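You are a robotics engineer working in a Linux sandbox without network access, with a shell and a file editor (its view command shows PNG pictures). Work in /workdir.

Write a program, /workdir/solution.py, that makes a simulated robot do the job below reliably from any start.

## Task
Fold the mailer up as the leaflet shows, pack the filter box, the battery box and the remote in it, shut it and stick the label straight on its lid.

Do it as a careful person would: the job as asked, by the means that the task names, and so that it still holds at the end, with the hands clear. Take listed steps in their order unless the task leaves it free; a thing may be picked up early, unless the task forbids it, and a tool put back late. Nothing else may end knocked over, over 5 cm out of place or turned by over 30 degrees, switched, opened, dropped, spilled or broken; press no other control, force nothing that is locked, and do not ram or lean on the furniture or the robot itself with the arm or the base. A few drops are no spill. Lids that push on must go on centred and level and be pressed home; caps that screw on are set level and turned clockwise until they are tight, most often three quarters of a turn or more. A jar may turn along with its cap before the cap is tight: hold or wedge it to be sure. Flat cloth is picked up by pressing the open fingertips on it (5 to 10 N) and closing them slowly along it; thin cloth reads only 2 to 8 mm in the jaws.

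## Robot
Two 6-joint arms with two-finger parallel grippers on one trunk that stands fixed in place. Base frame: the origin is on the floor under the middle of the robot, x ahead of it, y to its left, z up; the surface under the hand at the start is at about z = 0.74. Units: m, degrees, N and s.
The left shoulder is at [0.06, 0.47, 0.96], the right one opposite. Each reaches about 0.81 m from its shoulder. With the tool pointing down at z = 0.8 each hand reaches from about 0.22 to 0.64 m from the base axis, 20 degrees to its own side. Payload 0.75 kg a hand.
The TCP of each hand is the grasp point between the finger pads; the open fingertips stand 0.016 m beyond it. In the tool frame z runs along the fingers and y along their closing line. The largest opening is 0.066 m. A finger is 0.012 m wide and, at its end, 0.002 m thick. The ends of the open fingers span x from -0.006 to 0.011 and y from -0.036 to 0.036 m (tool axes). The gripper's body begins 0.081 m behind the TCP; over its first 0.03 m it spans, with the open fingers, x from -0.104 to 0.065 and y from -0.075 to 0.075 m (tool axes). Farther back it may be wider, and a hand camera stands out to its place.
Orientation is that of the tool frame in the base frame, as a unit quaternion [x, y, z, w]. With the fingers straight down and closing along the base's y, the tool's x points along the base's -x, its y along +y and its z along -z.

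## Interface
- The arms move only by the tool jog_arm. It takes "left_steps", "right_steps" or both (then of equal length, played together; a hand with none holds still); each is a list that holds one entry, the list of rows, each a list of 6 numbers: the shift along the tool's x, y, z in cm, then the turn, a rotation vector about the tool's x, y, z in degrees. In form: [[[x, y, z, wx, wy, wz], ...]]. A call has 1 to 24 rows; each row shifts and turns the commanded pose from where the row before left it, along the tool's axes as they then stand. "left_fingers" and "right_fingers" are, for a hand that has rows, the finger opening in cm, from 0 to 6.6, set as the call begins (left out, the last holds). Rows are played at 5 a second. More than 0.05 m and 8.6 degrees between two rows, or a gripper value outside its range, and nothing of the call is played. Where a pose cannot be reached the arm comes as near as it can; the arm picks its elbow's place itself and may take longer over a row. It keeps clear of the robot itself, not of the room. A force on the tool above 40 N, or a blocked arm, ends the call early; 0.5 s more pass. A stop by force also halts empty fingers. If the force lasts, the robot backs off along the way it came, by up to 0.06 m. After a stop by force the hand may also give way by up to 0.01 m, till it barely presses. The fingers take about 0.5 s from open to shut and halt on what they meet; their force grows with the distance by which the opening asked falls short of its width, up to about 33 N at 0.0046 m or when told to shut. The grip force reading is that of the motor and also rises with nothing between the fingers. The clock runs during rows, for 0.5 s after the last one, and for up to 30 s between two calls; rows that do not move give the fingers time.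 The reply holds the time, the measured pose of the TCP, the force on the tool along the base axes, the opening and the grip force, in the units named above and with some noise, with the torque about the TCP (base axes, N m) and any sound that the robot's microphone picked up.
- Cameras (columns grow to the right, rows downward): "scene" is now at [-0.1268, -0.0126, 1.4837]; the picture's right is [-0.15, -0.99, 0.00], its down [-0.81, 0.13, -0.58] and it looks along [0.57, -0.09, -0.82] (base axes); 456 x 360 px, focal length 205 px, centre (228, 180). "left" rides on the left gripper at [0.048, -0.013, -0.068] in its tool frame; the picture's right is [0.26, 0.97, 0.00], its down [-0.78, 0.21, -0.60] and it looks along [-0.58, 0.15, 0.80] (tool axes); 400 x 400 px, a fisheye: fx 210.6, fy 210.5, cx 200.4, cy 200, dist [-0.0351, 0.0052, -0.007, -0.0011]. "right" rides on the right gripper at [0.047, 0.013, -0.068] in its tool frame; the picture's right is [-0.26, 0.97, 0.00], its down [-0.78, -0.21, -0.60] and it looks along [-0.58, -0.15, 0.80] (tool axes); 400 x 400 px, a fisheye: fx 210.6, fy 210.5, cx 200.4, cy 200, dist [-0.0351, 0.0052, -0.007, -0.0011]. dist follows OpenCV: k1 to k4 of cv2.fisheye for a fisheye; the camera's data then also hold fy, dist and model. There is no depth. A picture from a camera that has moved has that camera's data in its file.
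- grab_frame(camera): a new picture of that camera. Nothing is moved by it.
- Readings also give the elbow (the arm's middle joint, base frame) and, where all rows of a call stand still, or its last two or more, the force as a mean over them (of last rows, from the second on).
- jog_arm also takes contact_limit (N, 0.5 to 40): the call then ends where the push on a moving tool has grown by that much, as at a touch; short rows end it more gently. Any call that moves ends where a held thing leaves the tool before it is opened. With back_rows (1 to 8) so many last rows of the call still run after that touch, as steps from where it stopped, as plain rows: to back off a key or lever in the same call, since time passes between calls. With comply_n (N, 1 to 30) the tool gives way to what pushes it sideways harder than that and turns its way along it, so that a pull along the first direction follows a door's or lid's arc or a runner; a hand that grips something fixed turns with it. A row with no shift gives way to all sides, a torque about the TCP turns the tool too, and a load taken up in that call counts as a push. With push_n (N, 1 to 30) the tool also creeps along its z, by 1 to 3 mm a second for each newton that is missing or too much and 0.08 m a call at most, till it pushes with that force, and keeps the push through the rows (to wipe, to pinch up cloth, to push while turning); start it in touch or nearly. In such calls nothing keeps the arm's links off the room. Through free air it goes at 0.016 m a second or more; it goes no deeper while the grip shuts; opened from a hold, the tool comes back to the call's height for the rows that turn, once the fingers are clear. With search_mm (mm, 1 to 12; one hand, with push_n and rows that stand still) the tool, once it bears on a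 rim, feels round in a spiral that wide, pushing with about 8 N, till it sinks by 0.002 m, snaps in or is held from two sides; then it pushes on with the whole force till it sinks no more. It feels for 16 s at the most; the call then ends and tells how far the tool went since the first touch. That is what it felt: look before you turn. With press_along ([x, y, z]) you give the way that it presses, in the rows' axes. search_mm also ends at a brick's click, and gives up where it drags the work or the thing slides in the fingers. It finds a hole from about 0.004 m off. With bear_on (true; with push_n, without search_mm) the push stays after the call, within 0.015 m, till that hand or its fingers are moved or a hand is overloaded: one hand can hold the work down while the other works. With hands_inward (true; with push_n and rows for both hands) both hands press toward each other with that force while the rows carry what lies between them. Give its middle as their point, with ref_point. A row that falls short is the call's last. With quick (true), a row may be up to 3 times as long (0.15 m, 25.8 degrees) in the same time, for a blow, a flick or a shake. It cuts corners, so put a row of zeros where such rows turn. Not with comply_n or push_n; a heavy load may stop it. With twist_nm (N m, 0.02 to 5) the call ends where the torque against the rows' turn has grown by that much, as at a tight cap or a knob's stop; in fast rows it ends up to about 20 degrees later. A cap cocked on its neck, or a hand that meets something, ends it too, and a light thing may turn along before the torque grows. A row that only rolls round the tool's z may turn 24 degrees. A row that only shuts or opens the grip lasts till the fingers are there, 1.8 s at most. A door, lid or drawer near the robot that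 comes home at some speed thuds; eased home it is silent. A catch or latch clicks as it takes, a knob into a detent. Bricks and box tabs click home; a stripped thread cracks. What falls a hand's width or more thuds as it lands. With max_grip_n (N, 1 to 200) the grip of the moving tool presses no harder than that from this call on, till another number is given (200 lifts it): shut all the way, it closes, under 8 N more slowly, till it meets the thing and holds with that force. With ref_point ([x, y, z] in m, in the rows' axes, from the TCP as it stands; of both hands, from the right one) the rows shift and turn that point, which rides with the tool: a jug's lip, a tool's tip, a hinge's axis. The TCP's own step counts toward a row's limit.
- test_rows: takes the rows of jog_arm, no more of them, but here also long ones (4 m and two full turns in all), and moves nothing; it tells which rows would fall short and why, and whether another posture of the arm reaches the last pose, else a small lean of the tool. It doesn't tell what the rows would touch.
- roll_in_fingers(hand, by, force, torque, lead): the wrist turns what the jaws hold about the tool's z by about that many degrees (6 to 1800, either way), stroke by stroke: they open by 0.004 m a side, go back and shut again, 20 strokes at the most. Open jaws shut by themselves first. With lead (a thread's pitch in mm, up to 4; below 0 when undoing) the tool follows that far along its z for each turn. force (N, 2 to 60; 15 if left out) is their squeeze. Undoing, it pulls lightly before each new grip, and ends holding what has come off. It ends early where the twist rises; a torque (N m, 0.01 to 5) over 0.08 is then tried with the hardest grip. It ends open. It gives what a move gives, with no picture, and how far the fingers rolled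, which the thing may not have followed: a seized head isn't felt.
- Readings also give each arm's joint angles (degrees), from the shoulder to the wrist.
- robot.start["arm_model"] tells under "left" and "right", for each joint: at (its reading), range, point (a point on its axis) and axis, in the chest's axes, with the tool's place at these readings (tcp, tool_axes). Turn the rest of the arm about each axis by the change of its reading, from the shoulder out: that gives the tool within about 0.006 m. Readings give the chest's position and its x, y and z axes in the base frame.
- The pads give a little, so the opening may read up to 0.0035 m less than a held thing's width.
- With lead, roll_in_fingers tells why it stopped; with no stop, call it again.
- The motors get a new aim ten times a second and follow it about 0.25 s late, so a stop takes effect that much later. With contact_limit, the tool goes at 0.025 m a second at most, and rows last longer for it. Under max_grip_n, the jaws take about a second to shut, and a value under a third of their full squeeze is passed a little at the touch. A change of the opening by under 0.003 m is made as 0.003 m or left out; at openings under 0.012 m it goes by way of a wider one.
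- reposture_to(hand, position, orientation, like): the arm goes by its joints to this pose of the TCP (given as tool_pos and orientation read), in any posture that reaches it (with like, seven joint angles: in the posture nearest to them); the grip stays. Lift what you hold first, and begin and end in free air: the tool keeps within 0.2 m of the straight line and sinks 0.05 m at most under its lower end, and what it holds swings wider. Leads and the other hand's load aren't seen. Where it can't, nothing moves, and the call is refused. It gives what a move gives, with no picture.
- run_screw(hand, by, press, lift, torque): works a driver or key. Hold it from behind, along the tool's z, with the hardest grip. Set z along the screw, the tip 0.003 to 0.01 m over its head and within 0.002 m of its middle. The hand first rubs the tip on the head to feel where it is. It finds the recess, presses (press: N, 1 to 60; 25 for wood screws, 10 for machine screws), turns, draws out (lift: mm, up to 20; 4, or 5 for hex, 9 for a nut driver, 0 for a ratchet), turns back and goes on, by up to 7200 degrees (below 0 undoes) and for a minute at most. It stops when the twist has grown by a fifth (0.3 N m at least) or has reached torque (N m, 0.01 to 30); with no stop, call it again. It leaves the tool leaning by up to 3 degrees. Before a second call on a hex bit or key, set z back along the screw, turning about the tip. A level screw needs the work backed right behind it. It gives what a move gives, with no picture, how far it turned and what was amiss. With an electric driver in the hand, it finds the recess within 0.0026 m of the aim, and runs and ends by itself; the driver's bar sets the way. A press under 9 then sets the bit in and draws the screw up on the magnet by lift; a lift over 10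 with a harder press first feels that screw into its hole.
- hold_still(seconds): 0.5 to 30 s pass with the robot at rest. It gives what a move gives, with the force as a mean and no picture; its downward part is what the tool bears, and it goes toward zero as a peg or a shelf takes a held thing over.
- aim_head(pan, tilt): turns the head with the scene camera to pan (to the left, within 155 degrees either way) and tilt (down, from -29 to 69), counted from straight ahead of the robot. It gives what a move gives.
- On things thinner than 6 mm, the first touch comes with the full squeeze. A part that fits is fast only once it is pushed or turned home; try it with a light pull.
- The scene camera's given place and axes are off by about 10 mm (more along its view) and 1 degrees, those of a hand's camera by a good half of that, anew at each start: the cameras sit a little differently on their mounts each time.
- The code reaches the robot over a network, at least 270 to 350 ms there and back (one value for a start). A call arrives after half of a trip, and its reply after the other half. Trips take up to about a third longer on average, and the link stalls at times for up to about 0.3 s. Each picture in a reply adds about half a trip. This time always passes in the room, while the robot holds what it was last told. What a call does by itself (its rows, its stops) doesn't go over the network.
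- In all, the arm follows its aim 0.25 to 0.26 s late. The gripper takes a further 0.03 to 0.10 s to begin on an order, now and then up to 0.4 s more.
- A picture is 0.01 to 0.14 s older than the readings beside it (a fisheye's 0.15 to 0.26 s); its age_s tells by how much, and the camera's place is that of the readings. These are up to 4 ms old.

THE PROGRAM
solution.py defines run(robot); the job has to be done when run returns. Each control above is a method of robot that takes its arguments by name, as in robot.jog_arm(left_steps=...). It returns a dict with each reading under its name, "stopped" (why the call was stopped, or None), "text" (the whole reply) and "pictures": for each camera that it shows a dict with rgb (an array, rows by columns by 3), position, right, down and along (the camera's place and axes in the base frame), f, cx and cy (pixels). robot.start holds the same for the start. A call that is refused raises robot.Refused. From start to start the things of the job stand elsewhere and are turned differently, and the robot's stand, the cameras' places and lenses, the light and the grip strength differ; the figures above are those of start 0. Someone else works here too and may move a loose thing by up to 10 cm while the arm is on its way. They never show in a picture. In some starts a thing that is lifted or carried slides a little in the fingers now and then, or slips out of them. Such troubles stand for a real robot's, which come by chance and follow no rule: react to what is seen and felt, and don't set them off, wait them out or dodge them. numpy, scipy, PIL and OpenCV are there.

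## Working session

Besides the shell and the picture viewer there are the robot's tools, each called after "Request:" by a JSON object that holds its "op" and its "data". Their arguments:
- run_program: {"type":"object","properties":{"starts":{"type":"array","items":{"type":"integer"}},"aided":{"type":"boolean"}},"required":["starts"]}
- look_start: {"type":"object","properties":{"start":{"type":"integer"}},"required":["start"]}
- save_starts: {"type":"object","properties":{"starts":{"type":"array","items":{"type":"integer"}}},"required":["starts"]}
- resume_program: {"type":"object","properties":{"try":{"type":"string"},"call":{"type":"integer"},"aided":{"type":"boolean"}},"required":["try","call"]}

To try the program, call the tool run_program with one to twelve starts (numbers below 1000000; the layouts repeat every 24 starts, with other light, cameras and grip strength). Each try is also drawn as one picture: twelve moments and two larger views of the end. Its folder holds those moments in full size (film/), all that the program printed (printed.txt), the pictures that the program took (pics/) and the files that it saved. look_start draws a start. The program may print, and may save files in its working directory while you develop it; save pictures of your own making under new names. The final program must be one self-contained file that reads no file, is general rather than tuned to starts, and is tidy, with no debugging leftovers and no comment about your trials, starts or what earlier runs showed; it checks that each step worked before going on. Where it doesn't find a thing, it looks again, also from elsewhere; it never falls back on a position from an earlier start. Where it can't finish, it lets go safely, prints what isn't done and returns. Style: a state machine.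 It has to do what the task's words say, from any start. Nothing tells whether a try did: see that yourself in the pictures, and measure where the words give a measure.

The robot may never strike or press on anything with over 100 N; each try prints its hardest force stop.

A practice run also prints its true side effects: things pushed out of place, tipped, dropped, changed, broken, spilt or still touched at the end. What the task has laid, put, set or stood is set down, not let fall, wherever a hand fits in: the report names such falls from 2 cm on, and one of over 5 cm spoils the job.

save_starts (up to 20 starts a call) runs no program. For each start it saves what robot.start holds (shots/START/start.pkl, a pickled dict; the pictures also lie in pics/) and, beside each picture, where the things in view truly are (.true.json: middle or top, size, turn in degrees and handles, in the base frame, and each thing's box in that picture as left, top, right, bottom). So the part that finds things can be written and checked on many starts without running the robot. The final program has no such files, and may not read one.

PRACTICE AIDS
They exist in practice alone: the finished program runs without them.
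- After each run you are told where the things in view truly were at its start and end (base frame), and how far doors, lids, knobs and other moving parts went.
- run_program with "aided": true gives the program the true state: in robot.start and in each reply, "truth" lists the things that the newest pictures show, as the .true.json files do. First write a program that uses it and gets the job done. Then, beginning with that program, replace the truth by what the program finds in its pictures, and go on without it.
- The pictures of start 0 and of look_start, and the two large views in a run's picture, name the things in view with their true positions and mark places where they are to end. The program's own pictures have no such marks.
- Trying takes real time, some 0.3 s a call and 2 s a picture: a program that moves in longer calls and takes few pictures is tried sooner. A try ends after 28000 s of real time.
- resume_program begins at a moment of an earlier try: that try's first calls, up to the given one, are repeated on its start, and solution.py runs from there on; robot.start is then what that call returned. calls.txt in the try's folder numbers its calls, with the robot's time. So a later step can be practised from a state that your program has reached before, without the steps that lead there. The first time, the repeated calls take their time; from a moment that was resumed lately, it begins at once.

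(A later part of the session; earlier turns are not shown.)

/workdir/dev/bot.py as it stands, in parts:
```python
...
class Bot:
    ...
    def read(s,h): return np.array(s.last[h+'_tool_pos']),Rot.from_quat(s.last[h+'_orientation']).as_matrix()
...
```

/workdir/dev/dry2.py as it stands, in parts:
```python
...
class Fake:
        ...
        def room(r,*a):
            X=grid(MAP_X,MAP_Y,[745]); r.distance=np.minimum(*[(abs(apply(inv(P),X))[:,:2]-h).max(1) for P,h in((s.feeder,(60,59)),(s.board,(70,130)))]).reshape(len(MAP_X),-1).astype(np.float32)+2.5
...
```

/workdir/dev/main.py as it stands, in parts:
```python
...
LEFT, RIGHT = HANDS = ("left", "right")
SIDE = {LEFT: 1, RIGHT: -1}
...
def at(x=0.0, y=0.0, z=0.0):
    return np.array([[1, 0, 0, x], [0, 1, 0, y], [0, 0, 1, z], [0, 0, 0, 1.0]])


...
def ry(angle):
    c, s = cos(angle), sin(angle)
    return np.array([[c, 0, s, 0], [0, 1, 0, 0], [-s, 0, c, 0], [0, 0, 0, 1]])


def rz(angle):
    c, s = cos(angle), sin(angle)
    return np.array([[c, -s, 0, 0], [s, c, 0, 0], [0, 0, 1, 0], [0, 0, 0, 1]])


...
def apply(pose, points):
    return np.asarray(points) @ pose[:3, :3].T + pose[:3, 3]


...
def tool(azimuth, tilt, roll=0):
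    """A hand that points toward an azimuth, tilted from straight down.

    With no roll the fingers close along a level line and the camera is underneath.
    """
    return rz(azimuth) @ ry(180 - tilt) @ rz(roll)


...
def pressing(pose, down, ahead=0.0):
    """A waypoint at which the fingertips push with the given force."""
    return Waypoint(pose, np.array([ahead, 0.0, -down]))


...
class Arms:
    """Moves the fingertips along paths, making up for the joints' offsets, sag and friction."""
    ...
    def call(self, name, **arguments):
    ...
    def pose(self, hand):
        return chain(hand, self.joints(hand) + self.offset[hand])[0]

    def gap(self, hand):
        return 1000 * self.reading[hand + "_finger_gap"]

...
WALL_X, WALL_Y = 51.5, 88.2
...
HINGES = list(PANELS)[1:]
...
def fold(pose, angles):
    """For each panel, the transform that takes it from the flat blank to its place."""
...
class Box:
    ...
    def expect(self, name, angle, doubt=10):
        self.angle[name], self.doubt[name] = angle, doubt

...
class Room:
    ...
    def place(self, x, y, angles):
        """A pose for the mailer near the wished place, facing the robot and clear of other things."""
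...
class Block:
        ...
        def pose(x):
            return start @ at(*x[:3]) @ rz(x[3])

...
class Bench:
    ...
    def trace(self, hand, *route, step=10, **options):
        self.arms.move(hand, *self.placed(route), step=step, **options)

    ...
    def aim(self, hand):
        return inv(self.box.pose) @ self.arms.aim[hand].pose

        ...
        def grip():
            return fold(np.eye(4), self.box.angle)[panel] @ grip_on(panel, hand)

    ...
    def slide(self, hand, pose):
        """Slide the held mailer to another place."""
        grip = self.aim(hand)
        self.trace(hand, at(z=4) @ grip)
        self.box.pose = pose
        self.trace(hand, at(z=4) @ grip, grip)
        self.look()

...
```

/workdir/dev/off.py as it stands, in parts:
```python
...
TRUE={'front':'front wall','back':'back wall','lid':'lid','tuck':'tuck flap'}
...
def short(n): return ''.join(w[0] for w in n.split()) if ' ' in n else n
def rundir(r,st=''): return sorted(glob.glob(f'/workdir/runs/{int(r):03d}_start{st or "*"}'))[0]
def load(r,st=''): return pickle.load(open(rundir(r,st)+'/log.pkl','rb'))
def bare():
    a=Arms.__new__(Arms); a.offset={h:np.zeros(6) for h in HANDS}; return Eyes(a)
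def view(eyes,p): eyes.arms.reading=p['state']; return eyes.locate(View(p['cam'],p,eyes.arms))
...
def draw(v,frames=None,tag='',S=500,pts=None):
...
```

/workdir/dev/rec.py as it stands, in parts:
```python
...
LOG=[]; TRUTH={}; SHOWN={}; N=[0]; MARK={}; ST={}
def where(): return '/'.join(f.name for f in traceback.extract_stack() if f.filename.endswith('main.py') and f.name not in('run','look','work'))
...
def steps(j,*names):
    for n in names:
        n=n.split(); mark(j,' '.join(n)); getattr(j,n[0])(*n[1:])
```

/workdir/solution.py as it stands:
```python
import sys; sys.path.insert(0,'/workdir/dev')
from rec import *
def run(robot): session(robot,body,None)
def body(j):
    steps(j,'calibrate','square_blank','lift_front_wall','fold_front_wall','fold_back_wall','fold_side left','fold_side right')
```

Request:
{"op": "run_program", "data": {"starts": [2,5,7,16], "aided": true}}

```text
start 2: the program ran to its end; ended at 531 s after 257 calls; force stops 0; side effects: spares mailer lid is still touched; picture: runs/059_start2/film.png
truly, at the start (base frame, m): mailer middle [0.347, 0.01, 0.741], turned -69.0 degrees; filter box middle [0.444, 0.343, 0.756], turned 108.0 degrees; mailer inside top [0.351, 0.011, 0.743], turned -69.0 degrees; battery box middle [0.368, 0.319, 0.756], turned 115.0 degrees; remote middle [0.518, 0.367, 0.756], turned 102.0 degrees; label middle [0.389, -0.322, 0.815], turned -76.0 degrees; order board middle [0.449, 0.345, 0.744], turned 108.0 degrees; mailer left lid wing middle [0.465, 0.162, 0.741], turned to 0.0 degrees (shut 90.0, open 0.0); mailer left back ear middle [0.385, 0.139, 0.741], turned to 0.0 degrees (shut 90.0, open 0.0); mailer front wall middle [0.27, -0.02, 0.741], turned to 0.0 degrees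 (shut 90.0, open 0.0); mailer left inner wall middle [0.28, 0.186, 0.741], turned to -0.0 degrees (shut 90.0, open 0.0); mailer left front ear middle [0.233, 0.081, 0.741], turned to -0.0 degrees (shut 90.0, open 0.0); mailer left wall top middle [0.292, 0.154, 0.741], turned to -0.0 degrees (shut 90.0, open 0.0); mailer right front ear middle [0.309, -0.12, 0.741], turned to -0.0 degrees (shut 90.0, open 0.0); mailer left outer wall middle [0.304, 0.122, 0.741], turned to -0.0 degrees (shut 90.0, open 0.0); mailer right outer wall middle [0.39, -0.102, 0.741], turned to -0.0 degrees (shut 90.0, open 0.0)
truly, at the end (base frame, m): mailer middle [0.359, -0.011, 0.741], turned -89.0 degrees; filter box middle [0.444, 0.343, 0.756], turned 108.0 degrees; mailer inside top [0.363, -0.01, 0.743], turned -89.0 degrees; battery box middle [0.368, 0.319, 0.756], turned 115.0 degrees; remote middle [0.518, 0.367, 0.756], turned 102.0 degrees; label middle [0.389, -0.322, 0.815], turned -76.0 degrees; mailer right lid wing middle [0.413, -0.11, 0.854], turned to 1.2 degrees (shut 90.0, open 0.0); mailer lid middle [0.413, -0.01, 0.854], turned to 2.9 degrees (shut 90.0, open 0.0); mailer tuck flap middle [0.412, -0.01, 0.932], turned to 0.0 degrees (shut 90.0, open 0.0); mailer right back ear middle [0.413, -0.117, 0.772], turned to -1.2 degrees (shut 90.0, open 0.0); mailer back wall middle [0.412, -0.01, 0.773], turned to 87.6 degrees (shut 90.0, open 0.0); mailer right outer wall middle [0.36, -0.131, 0.742], turned to 0.6 degrees (shut 90.0, open 0.0); mailer right front ear middle [0.304, -0.119, 0.771], turned to -0.9 degrees (shut 90.0, open 0.0); mailer front wall middle [0.303, -0.011, 0.772], turned to 81.6 degrees (shut 90.0, open 0.0); mailer left lid wing middle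 [0.411, 0.09, 0.854], turned to 0.1 degrees (shut 90.0, open 0.0); mailer right wall top middle [0.361, -0.165, 0.742], turned to 0.9 degrees (shut 90.0, open 0.0)
truly, parts that move: mailer left lid wing turns from 90 (shut) to 0 (open) degrees: 0 at the start, 0 to 0.1 on the way, 0.1 at the end; mailer left back ear turns from 90 (shut) to 0 (open) degrees: 0 at the start, -24 to 172 on the way, 90 at the end; mailer front wall turns from 90 (shut) to 0 (open) degrees: 0 at the start, 0 to 138.2 on the way, 81.6 at the end; mailer left inner wall turns from 90 (shut) to 0 (open) degrees: -0 at the start, -0 to -0 on the way, -0 at the end; mailer left front ear turns from 90 (shut) to 0 (open) degrees: -0 at the start, -6.9 to 172 on the way, 90.2 at the end; mailer left wall top turns from 90 (shut) to 0 (open) degrees: -0 at the start, -0 to -0 on the way, 0 at the end; mailer right front ear turns from 90 (shut) to 0 (open) degrees: -0 at the start, -6.9 to -0 on the way, -0.9 at the end; mailer left outer wall turns from 90 (shut) to 0 (open) degrees: -0 at the start, -0 to 0.8 on the way, 0.7 at the end

start 5: the program ran to its end; ended at 274 s after 115 calls; force stops 0; side effects: none; picture: runs/059_start5/film.png
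truly, at the start (base frame, m): mailer middle [0.349, -0.001, 0.742], turned -90.0 degrees; filter box middle [0.467, 0.324, 0.756], turned -74.0 degrees; mailer inside top [0.353, -0.001, 0.743], turned -90.0 degrees; battery box middle [0.544, 0.345, 0.757], turned -68.0 degrees; remote middle [0.393, 0.303, 0.757], turned -81.0 degrees; label middle [0.306, -0.354, 0.815], turned -90.0 degrees; mailer right outer wall middle [0.348, -0.121, 0.742], turned to -0.0 degrees (shut 90.0, open 0.0); mailer back wall middle [0.432, -0.001, 0.741], turned to 0.0 degrees (shut 90.0, open 0.0); mailer right back ear middle [0.43, -0.109, 0.741], turned to 0.0 degrees (shut 90.0, open 0.0); mailer front wall middle [0.266, 0.0, 0.742], turned to -0.0 degrees (shut 90.0, open 0.0); mailer right front ear middle [0.267, -0.108, 0.742], turned to -0.0 degrees (shut 90.0, open 0.0); mailer right wall top middle [0.348, -0.156, 0.742], turned to -0.0 degrees (shut 90.0, open 0.0); mailer right inner wall middle [0.348, -0.19, 0.742], turned to -0.0 degrees (shut 90.0, open 0.0); mailer left inner wall middle [0.349, 0.188, 0.741], turned to -0.0 degrees (shut 90.0, open 0.0); mailer left wall top middle [0.349, 0.154, 0.742], turned to -0.0 degrees (shut 90.0, open 0.0); mailer lid middle [0.513, -0.002, 0.741], turned to -0.0 degrees (shut 90.0, open 0.0)
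truly, at the end (base frame, m): mailer middle [0.391, -0.015, 0.742], turned -84.0 degrees; filter box middle [0.477, 0.317, 0.756], turned -70.0 degrees; mailer inside top [0.395, -0.015, 0.743], turned -84.0 degrees; battery box middle [0.552, 0.344, 0.757], turned -63.0 degrees; remote middle [0.405, 0.291, 0.757], turned -76.0 degrees; label middle [0.306, -0.354, 0.815], turned -90.0 degrees; mailer right front ear middle [0.321, -0.13, 0.744], turned to -0.1 degrees (shut 90.0, open 0.0); mailer right wall top middle [0.407, -0.169, 0.742], turned to 0.3 degrees (shut 90.0, open 0.0); mailer right outer wall middle [0.403, -0.135, 0.742], turned to 0.2 degrees (shut 90.0, open 0.0); mailer right inner wall middle [0.41, -0.203, 0.742], turned to 0.3 degrees (shut 90.0, open 0.0); mailer front wall middle [0.309, -0.023, 0.744], turned to 4.2 degrees (shut 90.0, open 0.0); label feeder middle [0.354, -0.354, 0.777], turned -90.0 degrees; mailer left inner wall middle [0.373, 0.173, 0.742], turned to -0.0 degrees (shut 90.0, open 0.0); mailer left wall top middle [0.376, 0.139, 0.742], turned to 0.0 degrees (shut 90.0, open 0.0); mailer right back ear middle [0.483, -0.114, 0.742], turned to 0.0 degrees (shut 90.0, open 0.0); mailer left outer wall middle [0.38, 0.104, 0.742], turned to 0.0 degrees (shut 90.0, open 0.0)
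truly, parts that move: mailer right outer wall turns from 90 (shut) to 0 (open) degrees: -0 at the start, -0 to 0.8 on the way, 0.2 at the end; mailer back wall turns from 90 (shut) to 0 (open) degrees: 0 at the start, 0 to 0 on the way, -0 at the end; mailer right back ear turns from 90 (shut) to 0 (open) degrees: 0 at the start, 0 to 0 on the way, 0 at the end; mailer front wall turns from 90 (shut) to 0 (open) degrees: -0 at the start, -0 to 4.5 on the way, 4.2 at the end; mailer right front ear turns from 90 (shut) to 0 (open) degrees: -0 at the start, -0.2 to -0 on the way, -0.1 at the end; mailer right wall top turns from 90 (shut) to 0 (open) degrees: -0 at the start, -0 to 0.3 on the way, 0.3 at the end; mailer right inner wall turns from 90 (shut) to 0 (open) degrees: -0 at the start, -0 to 0.3 on the way, 0.3 at the end; mailer left inner wall turns from 90 (shut) to 0 (open) degrees: -0 at the start, -0.1 to -0 on the way, -0 at the end

start 7: the program ran to its end; ended at 547 s after 258 calls; force stops 0; side effects: spares mailer lid is still touched; picture: runs/059_start7/film.png
truly, at the start (base frame, m): mailer middle [0.32, -0.005, 0.741], turned -62.0 degrees; filter box middle [0.412, 0.323, 0.756], turned -81.0 degrees; mailer inside top [0.324, -0.003, 0.743], turned -62.0 degrees; battery box middle [0.491, 0.335, 0.756], turned -74.0 degrees; remote middle [0.336, 0.311, 0.756], turned -87.0 degrees; label middle [0.373, -0.392, 0.815], turned -91.0 degrees; mailer right outer wall middle [0.376, -0.111, 0.741], turned to -0.0 degrees (shut 90.0, open 0.0); mailer back wall middle [0.394, 0.034, 0.741], turned to -0.0 degrees (shut 90.0, open 0.0); mailer front wall middle [0.247, -0.043, 0.741], turned to 0.0 degrees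 (shut 90.0, open 0.0); mailer right back ear middle [0.443, -0.062, 0.741], turned to 0.0 degrees (shut 90.0, open 0.0); mailer right front ear middle [0.298, -0.138, 0.741], turned to -0.0 degrees (shut 90.0, open 0.0); mailer right wall top middle [0.393, -0.142, 0.741], turned to -0.0 degrees (shut 90.0, open 0.0); mailer left lid wing middle [0.419, 0.161, 0.741], turned to 0.0 degrees (shut 90.0, open 0.0); mailer left back ear middle [0.342, 0.129, 0.741], turned to 0.0 degrees (shut 90.0, open 0.0); mailer right inner wall middle [0.408, -0.172, 0.741], turned to -0.0 degrees (shut 90.0, open 0.0); mailer left outer wall middle [0.264, 0.102, 0.741], turned to -0.0 degrees (shut 90.0, open 0.0)
truly, at the end (base frame, m): mailer middle [0.362, -0.015, 0.742], turned -91.0 degrees; filter box middle [0.412, 0.323, 0.756], turned -81.0 degrees; mailer inside top [0.366, -0.015, 0.743], turned -91.0 degrees; battery box middle [0.491, 0.335, 0.756], turned -74.0 degrees; remote middle [0.336, 0.311, 0.756], turned -87.0 degrees; label middle [0.373, -0.392, 0.815], turned -91.0 degrees; mailer right lid wing middle [0.411, -0.116, 0.854], turned to 1.2 degrees (shut 90.0, open 0.0); mailer lid middle [0.414, -0.016, 0.855], turned to 1.5 degrees (shut 90.0, open 0.0); mailer tuck flap middle [0.413, -0.016, 0.932], turned to -0.0 degrees (shut 90.0, open 0.0); mailer right back ear middle [0.412, -0.123, 0.772], turned to -1.2 degrees (shut 90.0, open 0.0); mailer back wall middle [0.414, -0.016, 0.773], turned to 88.9 degrees (shut 90.0, open 0.0); mailer right outer wall middle [0.359, -0.135, 0.742], turned to 0.4 degrees (shut 90.0, open 0.0); mailer right front ear middle [0.302, -0.121, 0.771], turned to -10.5 degrees (shut 90.0, open 0.0); mailer front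 wall middle [0.308, -0.014, 0.773], turned to 86.0 degrees (shut 90.0, open 0.0); mailer left lid wing middle [0.416, 0.084, 0.854], turned to 0.2 degrees (shut 90.0, open 0.0); mailer right wall top middle [0.358, -0.17, 0.742], turned to 1.2 degrees (shut 90.0, open 0.0)
truly, parts that move: mailer right outer wall turns from 90 (shut) to 0 (open) degrees: -0 at the start, -0 to 2.7 on the way, 0.4 at the end; mailer back wall turns from 90 (shut) to 0 (open) degrees: -0 at the start, -0 to 139.5 on the way, 88.9 at the end; mailer front wall turns from 90 (shut) to 0 (open) degrees: 0 at the start, 0 to 145 on the way, 86 at the end; mailer right back ear turns from 90 (shut) to 0 (open) degrees: 0 at the start, -1.3 to 0.2 on the way, -1.2 at the end; mailer right front ear turns from 90 (shut) to 0 (open) degrees: -0 at the start, -23.8 to -0 on the way, -10.5 at the end; mailer right wall top turns from 90 (shut) to 0 (open) degrees: -0 at the start, -0 to 1.2 on the way, 1.2 at the end; mailer left lid wing turns from 90 (shut) to 0 (open) degrees: 0 at the start, 0 to 0.3 on the way, 0.2 at the end; mailer left back ear turns from 90 (shut) to 0 (open) degrees: 0 at the start, -23.9 to 172 on the way, 89.1 at the end

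start 16: the program ran to its end; ended at 530 s after 249 calls; force stops 1, the hardest at 40 N; side effects: spares mailer lid is still touched; spares mailer left side is still touched; spares mailer left roll is still touched; spares mailer left inner is still touched; picture: runs/059_start16/film.png
truly, at the start (base frame, m): mailer middle [0.329, 0.024, 0.741], turned -93.0 degrees; filter box middle [0.383, 0.342, 0.756], turned -105.0 degrees; mailer inside top [0.333, 0.024, 0.743], turned -93.0 degrees; battery box middle [0.46, 0.321, 0.756], turned -98.0 degrees; remote middle [0.309, 0.361, 0.756], turned -111.0 degrees; label middle [0.335, -0.388, 0.815], turned -80.0 degrees; order board middle [0.378, 0.343, 0.744], turned -105.0 degrees; mailer left inner wall middle [0.34, 0.212, 0.741], turned to -0.0 degrees (shut 90.0, open 0.0); mailer left wall top middle [0.338, 0.178, 0.741], turned to -0.0 degrees (shut 90.0, open 0.0); mailer right front ear middle [0.241, -0.079, 0.741], turned to -0.0 degrees (shut 90.0, open 0.0); mailer front wall middle [0.247, 0.029, 0.741], turned to 0.0 degrees (shut 90.0, open 0.0); mailer right outer wall middle [0.322, -0.096, 0.741], turned to -0.0 degrees (shut 90.0, open 0.0); mailer left outer wall middle [0.336, 0.144, 0.741], turned to -0.0 degrees (shut 90.0, open 0.0); mailer right wall top middle [0.32, -0.131, 0.741], turned to -0.0 degrees (shut 90.0, open 0.0); mailer left back ear middle [0.417, 0.126, 0.741], turned to 0.0 degrees (shut 90.0, open 0.0); mailer right back ear middle [0.404, -0.088, 0.741], turned to 0.0 degrees (shut 90.0, open 0.0)
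truly, at the end (base frame, m): mailer middle [0.36, -0.008, 0.742], turned -91.0 degrees; filter box middle [0.383, 0.342, 0.756], turned -105.0 degrees; mailer inside top [0.364, -0.008, 0.743], turned -91.0 degrees; battery box middle [0.46, 0.321, 0.756], turned -98.0 degrees; remote middle [0.309, 0.361, 0.756], turned -111.0 degrees; label middle [0.335, -0.388, 0.815], turned -80.0 degrees; mailer left inner wall middle [0.362, 0.049, 0.805], turned to 13.2 degrees (shut 90.0, open 0.0); mailer left wall top middle [0.362, 0.083, 0.805], turned to 83.7 degrees (shut 90.0, open 0.0); mailer right lid wing middle [0.409, -0.108, 0.854], turned to 0.9 degrees (shut 90.0, open 0.0); mailer left outer wall middle [0.362, 0.083, 0.774], turned to 85.0 degrees (shut 90.0, open 0.0); mailer left back ear middle [0.391, 0.073, 0.772], turned to 100.8 degrees (shut 90.0, open 0.0); mailer lid middle [0.411, -0.008, 0.854], turned to 1.4 degrees (shut 90.0, open 0.0); mailer left lid wing middle [0.412, 0.092, 0.854], turned to 0.1 degrees (shut 90.0, open 0.0); mailer tuck flap middle [0.409, -0.008, 0.932], turned to -0.0 degrees (shut 90.0, open 0.0); mailer left front ear middle [0.291, 0.097, 0.769], turned to -36.2 degrees (shut 90.0, open 0.0); mailer front wall middle [0.302, -0.007, 0.773], turned to 76.8 degrees (shut 90.0, open 0.0)
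truly, parts that move: mailer left inner wall turns from 90 (shut) to 0 (open) degrees: -0 at the start, -0 to 15.8 on the way, 13.2 at the end; mailer left wall top turns from 90 (shut) to 0 (open) degrees: -0 at the start, -0 to 91.3 on the way, 83.7 at the end; mailer right front ear turns from 90 (shut) to 0 (open) degrees: -0 at the start, -50.9 to -0 on the way, -26 at the end; mailer front wall turns from 90 (shut) to 0 (open) degrees: 0 at the start, 0 to 152.8 on the way, 76.8 at the end; mailer right outer wall turns from 90 (shut) to 0 (open) degrees: -0 at the start, -0 to 2.7 on the way, 0.7 at the end; mailer left outer wall turns from 90 (shut) to 0 (open) degrees: -0 at the start, -0 to 85.1 on the way, 85 at the end; mailer right wall top turns from 90 (shut) to 0 (open) degrees: -0 at the start, -0 to 1.3 on the way, 1.3 at the end; mailer left back ear turns from 90 (shut) to 0 (open) degrees: 0 at the start, -24 to 172 on the way, 100.8 at the end
```

```bash
cd /workdir; cat > dev/o <<'E'
#!/bin/bash
# o [tail-lines] [start]
r=$(ls /workdir/runs | grep '^[0-9]' | tail -1 | cut -d_ -f1); for d in /workdir/runs/${r}_start${2:-*}; do echo "## $(basename $d)"; tail -n ${1:-200} $d/out.txt; done
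E
dev/o
```

```text
## 059_start16
== calibrate call 2 t2
== square_blank call 38 t82
20 square_blank (335,24,-3) a98 e(6,0,-0)
23 square_blank (391,-15,0) a98 e(6,1,0)
== lift_front_wall call 53 t124
26 lift_front_wall/approach (391,-16,0) a97 e(6,0,0)
29 lift_front_wall/approach (391,-15,-0) a97 e(6,1,-0)
32 lift_front_wall (393,-14,0) a95 e(6,1,0) front=21
== fold_front_wall call 80 t186
35 fold_front_wall/press/approach (393,-14,0) a96 e(6,1,0)
38 fold_front_wall/approach (393,-15,0) a96 e(6,0,0)
41 fold_front_wall (398,-17,2) a98 e(6,1,-0) front=90[81] lfe=-26[-0] rfe=-26[-0]
== fold_back_wall call 108 t258
44 fold_back_wall/hold/approach (398,-17,2) a98 e(6,1,-0)
47 fold_back_wall/hold (399,-15,2) a98 e(7,1,0) front=90
50 fold_back_wall/slide (366,-2,5) a98 e(7,0,1)
53 fold_back_wall (365,-4,5) a98 e(6,1,-0) back=80
== fold_side left call 148 t351
56 fold_side/hold/approach (365,-4,5) a97 e(6,1,-0)
59 fold_side/hold (366,-4,6) a98 e(6,1,1)
62 fold_side/slide (365,-10,0) a98 e(7,1,0)
65 fold_side/fold_ear/sweep/approach (364,-11,1) a98 e(6,-0,1)
68 fold_side/fold_ear (365,-10,-0) a98 e(6,0,-0) lfe=-18[100]
71 fold_side/hold/approach (365,-10,-0) a92 e(6,0,-0)
74 fold_side/hold (366,-9,-0) a98 e(7,1,-0) back=90
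77 fold_side/fold_ear/sweep/approach (364,-9,-0) a97 e(6,1,1)
80 fold_side/fold_ear (364,-10,-0) a97 e(7,-0,-0) tilt1 lbe=102[95]
83 fold_side/raise_side/approach (365,-10,0) a96 e(7,-0,0) tilt1
86 fold_side/raise_side (366,-11,-0) a96 e(6,-0,-0) tilt1 front=79 lfe=-25[100] lo=57[47] lt=58 li=7[4]
89 fold_side/slide (365,-8,-0) a96 e(6,-0,-0) tilt1
92 fold_side/roll_side/approach (365,-9,0) a97 e(7,-1,0) lo=46 lt=52[57]
   ! fold_side/roll_side/trace/move/move_together/play stops so far: 1, the hardest at 40 N stopped in row 2 (left hand): the force on the tool passed its limit at 40 N (the readings are from after the stop); the commanded po
EXC ['steps:43', 'fold_side:1330', 'roll_side:1309', 'trace:1019', 'move:350', 'move_together:347', 'play:329', 'require:111'] Trouble('an arm was stopped: stopped in row 2 (left hand): the force on the tool passed its limit at 40 N (the readings are from after the stop); the commanded pose is now the measured one')
95  (367,-8,-1) a90 e(7,0,0) tilt1 lfe=-36[100] lo=85[46] lt=84[57] li=13[4]
== end call 249 t528
## 059_start2
== calibrate call 2 t2
== square_blank call 38 t80
20 square_blank (353,10,21) a97 e(6,-0,-0)
23 square_blank (394,-17,3) a98 e(6,-0,-1)
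== lift_front_wall call 53 t121
26 lift_front_wall/approach (394,-18,4) a98 e(6,-1,-0)
29 lift_front_wall/approach (393,-17,4) a96 e(5,-0,-0)
32 lift_front_wall (396,-16,4) a97 e(6,1,-0) front=21
== fold_front_wall call 80 t181
35 fold_front_wall/press/approach (396,-17,4) a96 e(6,-0,-0)
38 fold_front_wall/approach (396,-17,4) a96 e(6,0,-0)
41 fold_front_wall (408,-15,9) a93 e(5,-0,-0) front=82
== fold_back_wall call 108 t252
44 fold_back_wall/hold/approach (408,-15,9) a93 e(5,-0,-0)
47 fold_back_wall/hold (410,-15,8) a94 e(6,0,-1) front=91
50 fold_back_wall/slide (366,-0,5) a93 e(6,1,0)
53 fold_back_wall (366,-1,5) a94 e(7,-0,-0) front=82[86] back=81
== fold_side left call 148 t343
56 fold_side/hold/approach (365,-1,5) a93 e(6,0,-0)
59 fold_side/hold (368,-2,4) a92 e(7,0,-1) tilt1 front=90
62 fold_side/slide (365,-9,0) a95 e(7,1,-1)
65 fold_side/fold_ear/sweep/approach (365,-9,0) a93 e(7,1,-1)
68 fold_side/fold_ear (365,-9,-0) a93 e(7,1,-0) back=78 lfe=101
71 fold_side/hold/approach (364,-9,-0) a88 e(6,1,-0) front=82
74 fold_side/hold (364,-8,-1) a94 e(7,1,-1) tilt1 back=89
77 fold_side/fold_ear/sweep/approach (363,-9,-1) a94 e(6,0,-1) tilt1
80 fold_side/fold_ear (364,-9,-1) a93 e(8,-0,-1) tilt2 lbe=101[89]
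83 fold_side/raise_side/approach (363,-9,-1) a91 e(7,-1,-1) tilt3
86 fold_side/raise_side (364,-7,-1) a90 e(7,-0,-1) lt=0[31] li=-0[-23]
89 fold_side/slide (365,-11,0) a91 e(7,-0,0)
92 fold_side/roll_side/approach (365,-11,0) a94 e(6,-1,0) lbe=101 lt=0[26]
EXC ['steps:43', 'fold_side:1330', 'roll_side:1314', 'require:111'] Trouble('the left wall did not click home')
95  (365,-10,0) a94 e(6,1,-1) lid=3 lfe=90[99] lbe=90[101]
== end call 257 t529
## 059_start5
== calibrate call 2 t2
== square_blank call 38 t84
20 square_blank (353,-7,-1) a98 e(4,-6,-1)
23 square_blank (390,-19,4) a97 e(5,-7,-0)
== lift_front_wall call 53 t125
26 lift_front_wall/approach (390,-20,4) a97 e(5,-8,-0)
29 lift_front_wall/approach (389,-19,4) a95 e(4,-7,-0)
32 lift_front_wall (390,-22,3) a94 e(4,-7,-1) front=4
== fold_front_wall call 80 t189
35 fold_front_wall/press/approach (390,-22,4) a94 e(4,-7,-0)
38 fold_front_wall/approach (391,-22,4) a96 e(5,-7,-0)
41 fold_front_wall (396,-22,5) a97 e(5,-7,-1)
== fold_back_wall call 108 t262
   ! fold_back_wall/hold/approach/trace/move/move_together/play right hand out of reach, approached as far as the arm can: row 6 (row 6: the arm would meet the robot's body; short by 0.003 m and 0.0 degrees)
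EXC ['steps:43', 'fold_back_wall:1235', 'hold:1074', 'approach:1044', 'trace:1019', 'move:350', 'move_together:347', 'play:329', 'require:111'] Trouble('an arm was stopped: out of reach')
44  (396,-22,5) a97 e(5,-7,-1)
== end call 115 t272
## 059_start7
== calibrate call 2 t2
== square_blank call 38 t82
20 square_blank (326,0,29) a99 e(6,5,1)
23 square_blank (393,-20,4) a98 e(6,6,1)
== lift_front_wall call 54 t128
26 lift_front_wall/approach (393,-20,4) a99 e(6,6,1)
29 lift_front_wall/approach (393,-20,4) a98 e(6,6,1)
32 lift_front_wall (396,-19,5) a97 e(5,7,1) front=20
== fold_front_wall call 81 t189
35 fold_front_wall/press/approach (396,-20,5) a98 e(5,6,1)
38 fold_front_wall/approach (396,-20,5) a98 e(5,6,1)
41 fold_front_wall (404,-19,7) a97 e(6,6,1) front=86 lfe=-10[-0] rfe=-10[-0]
== fold_back_wall call 109 t260
44 fold_back_wall/hold/approach (404,-19,7) a96 e(6,6,1)
47 fold_back_wall/hold (404,-20,7) a98 e(5,6,1) front=91
50 fold_back_wall/slide (367,2,5) a99 e(6,6,1)
53 fold_back_wall (366,-1,5) a99 e(6,5,1) front=86 back=80
== fold_side left call 149 t353
56 fold_side/hold/approach (366,-0,5) a98 e(6,6,1)
59 fold_side/hold (366,-2,5) a99 e(5,5,1) front=90
62 fold_side/slide (365,-8,0) a99 e(6,6,1)
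65 fold_side/fold_ear/sweep/approach (365,-8,0) a99 e(6,6,1)
68 fold_side/fold_ear (366,-9,-1) a98 e(7,5,0) back=78 lfe=101
71 fold_side/hold/approach (366,-9,-1) a91 e(7,5,0) front=86
74 fold_side/hold (365,-8,-1) a98 e(7,6,1) tilt1 back=89
77 fold_side/fold_ear/sweep/approach (363,-8,-1) a99 e(5,6,1) tilt1
80 fold_side/fold_ear (364,-10,-1) a98 e(6,5,1) tilt2 lbe=102
83 fold_side/raise_side/approach (364,-9,-0) a98 e(6,6,2) tilt3
86 fold_side/raise_side (363,-9,-1) a97 e(7,5,0) tilt1 lfe=98 lo=62[51] lt=59[55]
89 fold_side/slide (365,-10,-1) a97 e(7,5,0)
92 fold_side/roll_side/approach (366,-10,-0) a95 e(6,4,1) lbe=102[91] lo=50 lt=53
EXC ['steps:43', 'fold_side:1330', 'roll_side:1314', 'require:111'] Trouble('the left wall did not click home')
95  (367,-10,-0) a94 e(5,5,1) lfe=88[98] lbe=89 lt=55[51] li=61[2]
== end call 258 t546
```

View /workdir/runs/059_start5/film.png

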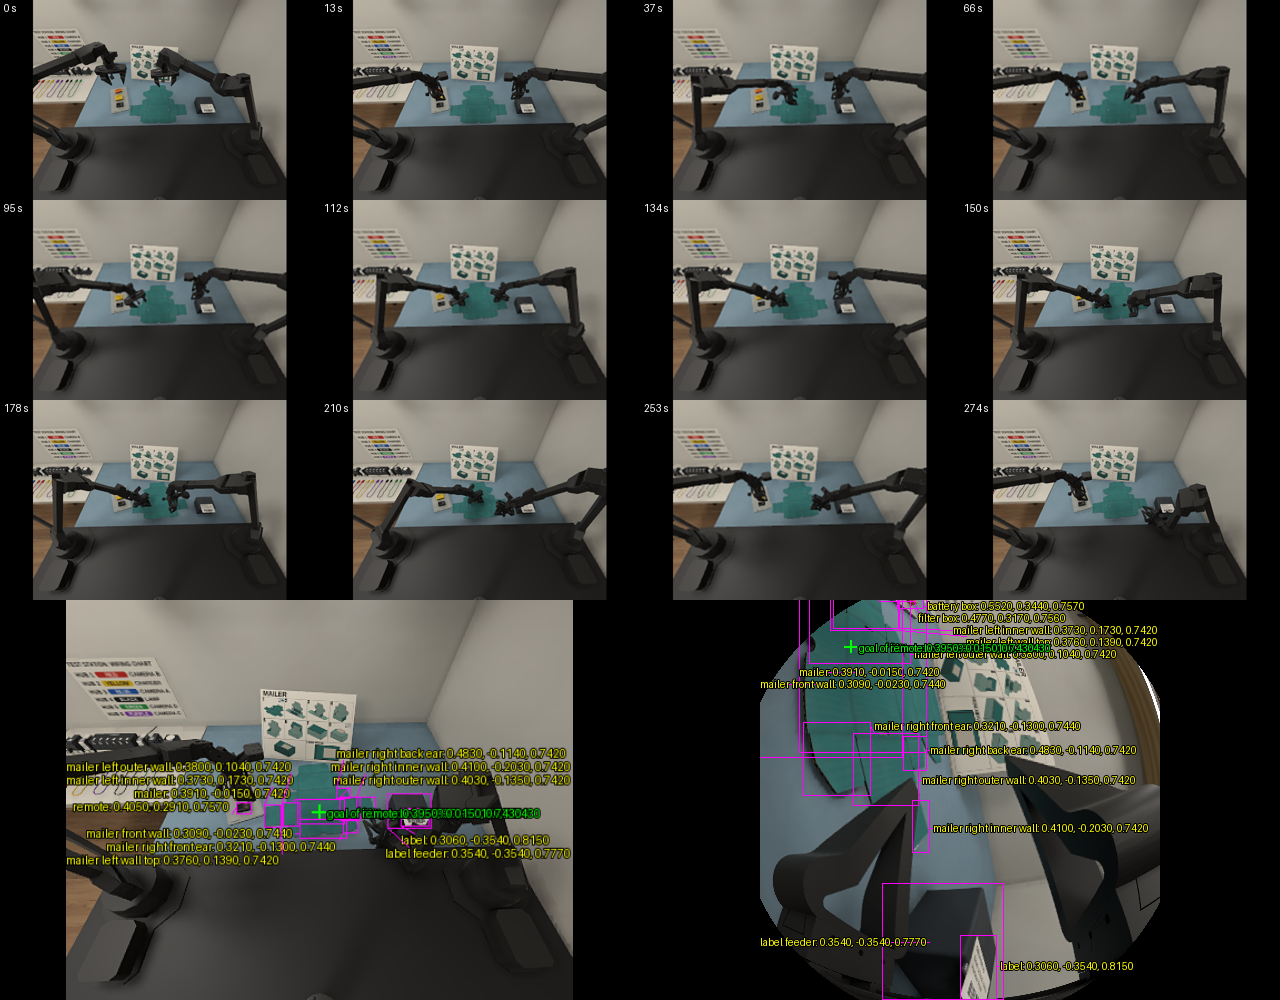

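```bash
cd /workdir; dev/py <<'E'
L=load(59,5); last=None
for i,p in enumerate(L):
    t=p['truth'].get('remote',{}).get('centre')
    if t!=last: print(i,p['tag'],t); last=t
for s in (2,5,7,16): print(s,*pickle.load(open(rundir(59,s)+'/cal.pkl','rb'))[0].values(),*[m for m in list(pickle.load(open(rundir(59,s)+'/cal.pkl','rb'))[1].values())[1:]])
E
sed -n 64,74p runs/059_start5/calls.txt | cut -c1-250
```

```text
0 calibrate/take [0.393, 0.303, 0.757]
21 square_blank/take [0.403, 0.293, 0.757]
30 lift_front_wall/take [0.405, 0.291, 0.757]
2 [ 1.46  0.54 -0.52 -3.78 -2.08 -1.12] [ 0.43  0.32 -0.26 -1.47 -1.29  0.92] [-2.63  0.2  -4.72  0.26  0.49  0.08] [-4.18 -2.23  1.78  0.31  0.31  0.24]
5 [ 0.44  0.22 -0.21  1.03 -2.95  1.76] [ 0.58  0.57 -0.44 -4.83  0.8  -1.07] [-2.44 -4.39  0.4   0.75 -0.4  -0.56] [-0.89 -1.16 -2.78  0.4   0.07  0.31]
7 [-0.19  0.26 -0.07 -2.52  0.39 -0.92] [ 2.17  0.5  -0.6  -3.37 -3.38  0.69] [-3.21  2.9  -2.09  0.01 -0.05  0.3 ] [-1.4  -1.28 -2.45 -0.09  0.57  0.45]
16 [-1.53  0.21 -0.05  3.1  -0.83  0.52] [-0.92 -0.26  0.16  3.52 -2.11 -1.39] [-2.08 -3.43  3.1  -0.19  0.32 -0.13] [ 0.66  1.6  -4.43  0.07 -0.41  0.48]
64 150.6 s grab_frame
65 151.2 s grab_frame
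66 153.7 s jog_arm
67 157.1 s jog_arm
68 159.6 s jog_arm
69 162.1 s jog_arm
70 166.8 s jog_arm
71 170.2 s jog_arm
72 174.4 s jog_arm
73 177.1 s jog_arm
74 177.6 s grab_frame
```

```bash
cd /workdir; cat > dev/ed.py <<'E'
import glob
def sub(old,new,n=1):
    hits=[f for f in glob.glob('/workdir/src/*.py') if old in open(f).read()]
    assert len(hits)==1 and (n==0 or open(hits[0]).read().count(old)==n),(old[:70],hits)
    s=open(hits[0]).read(); open(hits[0],'w').write(s.replace(old,new))
def span(a,b,new):
    f,=[f for f in glob.glob('/workdir/src/*.py') if a in open(f).read()]; s=open(f).read(); assert s.count(a)==1,a; i=s.index(a); k=s.index(b,i+1) if b else len(s); open(f,'w').write(s[:i]+new+s[k:])
E
cat > dev/ed <<'E'
#!/bin/bash
cd /workdir/dev; { echo "from ed import *"; cat; } | python - && ./build
E
chmod +x dev/ed; cat >> dev/rec.py <<'E'
def verbose(j,*names):
    play=Arms.play
    def p(s,paths,**k):
        try: play(s,paths,**k)
        finally:
            fr=[f for f in traceback.extract_stack() if f.name in names]
            if fr and not any(w in where() for w in('approach','withdraw','swing')):
                o=f'  .{fr[0].name[:6]}:{fr[0].lineno}'
                for h in paths:
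                    o+=f" {h[0]}{(inv(j.box.pose)@s.pose(h))[:3,3].round().astype(int)} d{(s.pose(h)-s.aim[h].pose)[:3,3].round(1)} g{s.gap(h):.1f}"
                for c in HANDS: s.call('grab_frame',camera=c)
                for n in HINGES:
                    t=TRUTH.get('mailer '+TRUE[n],{}).get('now',0); old=SHOWN.get(n,(0,0))
                    if abs(t-old[0])>1.5: o+=f' {short(n)}={t:.0f}'; SHOWN[n]=(t,old[1])
                print(len(LOG)-1,re.sub(' +',' ',o),'tilt',TRUTH['mailer']['tilt'])
    Arms.play=p
E
cat >> dev/off.py <<'E'
def newviews(r,st,idx):
    L=load(r,st); e=bare(); e.arms.offset,e.mount=pickle.load(open(rundir(r,st)+'/cal.pkl','rb')); return L,e,[view(e,L[i]) for i in idx]
def pics(r,st,idx,S=400,box=False):
    L,e,V=newviews(r,st,idx); out=[]
    for i,v in zip(idx,V):
        B=[p['box'] for p in L[i:i+3] if 'box' in p]; out.append(draw(v,fold(B[0]['pose'],B[0]['angle']) if box and B else None,f'{st}:{i}',S))
    return out
E
dev/ed <<'E'
sub('''        presser = at(32, -35, 2.5) @ tool(-90, 45, -90)

        def behind(angle, radius, offset):
            return at(*apply(at(-WALL_X, -45) @ ry(angle), (-radius, 0, -offset))) @ tool(78, 40, 90)
''','''        y = -45 if self.box.pose[1, 3] > -80 else -28
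        presser = at(32, y + 10, 2.5) @ tool(-90, 45, -90)
        turn = tool(78, 40, 90)

        def behind(angle, radius, offset):
            return at(*apply(at(-WALL_X, y) @ ry(angle), (-radius, 0, -offset))) @ turn
''')
sub("at(-124, -45, 30) @ tool(78, 40, 90)","at(-124, y, 30) @ turn")
sub("at(-122, -45, 4) @ tool(78, 40, 90)","at(-122, y, 4) @ turn")
sub("range(100, 171, 10)","range(105, 156, 10)")
sub("range(170, 49, -10)), at(-100, -60, 100) @ tool(78, 40, 90))","range(150, 49, -10)), at(-100, y - 15, 100) @ turn)")
sub('''        self.box.expect("front", 84)
''','''        self.box.expect("front", 84)
        for side in SIDE:
            self.box.expect(f"{side} front ear", -4)
''')
sub("np.interp(angle, (0, 65, 115, 141), (45, 0, 0, -25))","np.interp(angle, (20, 80, 115, 141), (45, 0, 0, -25))")
sub('''        self.slide(RIGHT, self.room.place(365, 0, self.box.angle) @ rz(5))''','''        place = self.room.place(360, 0, self.box.angle)
        self.slide(RIGHT, place @ rz(5 - place[1, 3] / 12))''')
sub('''        self.trace(hand, grip(), step=4)''','''        self.trace(hand, pressing(grip(), 3), step=4)''')
sub('''        self.trace(hand, at(z=4) @ grip, grip)''','''        self.trace(hand, at(z=4) @ grip, pressing(grip, 3))''')
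sub('''        self.trace(holder, down)''','''        self.trace(holder, pressing(down, 3))''')
E
python dev/dry2.py '[2,6,8,18,21]'; dev/mr <<'E'
verbose(j,'lift_front_wall','raise_side','roll_side')
steps(j,'calibrate','square_blank','lift_front_wall')
assert j.box.angle['front']>12
steps(j,'fold_front_wall','fold_back_wall','fold_side left','fold_side right')
E
```

```text
calibrate:1128/watch:1059/call:239 r-elbow -13  @2 [2]
fold_back_wall:1243 l-turned -5 [  22.   12.  116. -117.  -65.  168.] @8 [6, 8, 18]
fold_back_wall:1244 l-turned -4 [  22.   18.  110. -120.  -67.  168.] @6 [6, 8]
fold_back_wall:1246 l-turned -8 [  37.   52.   78. -106.  -51.  168.] @8 [6, 8, 18, 21]
fold_back_wall:1247/pinch:1062/fingers:355 l-turned -8 [  37.   52.   78. -106.  -51.  168.] @8 [6, 8, 18, 21]
fold_back_wall:1248 l-turned -7 [  38.   52.   79. -107.  -48.  168.] @8 [6, 8]
fold_front_wall:1209/press:1066/approach:1047 l-turned -9 [53. 67. 48. 46. 27. 22.] @8 [8]
fold_front_wall:1209/press:1067 l-turned -24 [59. 67. 38. -6. 32. 72.] @8 [8]
fold_front_wall:1209/press:1067/call:239 l-elbow -3  @8 [8]
fold_front_wall:1209/press:1067/call:239 l-table -4 rail @8 [8]
fold_front_wall:1213 l-turned -12 [54. 67. 51. 49. 21. 19.] @8 [8]
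fold_front_wall:1213/call:239 l-table 1 rail @8 [8]
fold_front_wall:1221/withdraw:1052 l-turned -12 [54. 67. 51. 49. 21. 19.] @8 [8]
fold_front_wall:1221/withdraw:1052/call:239 l-table 5 rail @8 [8]
fold_side:1333/raise_side:1291/call:239 l-sing 0  @8 [8]
fold_side:1333/raise_side:1294/withdraw:1052/call:239 l-sing 0  @8 [8]
fold_back_wall:1246/call:239 l-items 2 f+ @18 [18, 21]
fold_back_wall:1249 l-turned -3 [  32.   47.   84. -125.  -50.  168.] @18 [18]
fold_side:1332/fold_ear:1267/sweep:1113/approach:1047/call:239 l-items 3 cam @21 [18, 21]
fold_side:1332/fold_ear:1267/sweep:1114/call:239 l-items 2 cam @21 [21]
```

```bash
cd /workdir; dev/ed <<'E'
sub('''        y = -45 if self.box.pose[1, 3] > -80 else -28
        presser = at(32, y + 10, 2.5)''','''        y = 50
        presser = at(32, y - 12, 2.5)''')
E
python dev/dry2.py '[2,8]' | grep -v back_wall
```

```text
2 ['steps:43', 'lift_front_wall:1183', 'trace:1019', 'move:350', 'move_together:347', 'p:54', 'call:239'] AttributeError("'Fake' object has no attribute 'grab_frame'")
8 ['steps:43', 'lift_front_wall:1183', 'trace:1019', 'move:350', 'move_together:347', 'p:54', 'call:239'] AttributeError("'Fake' object has no attribute 'grab_frame'")
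calibrate:1128/watch:1059/call:239 r-elbow -13  @2 [2]
```

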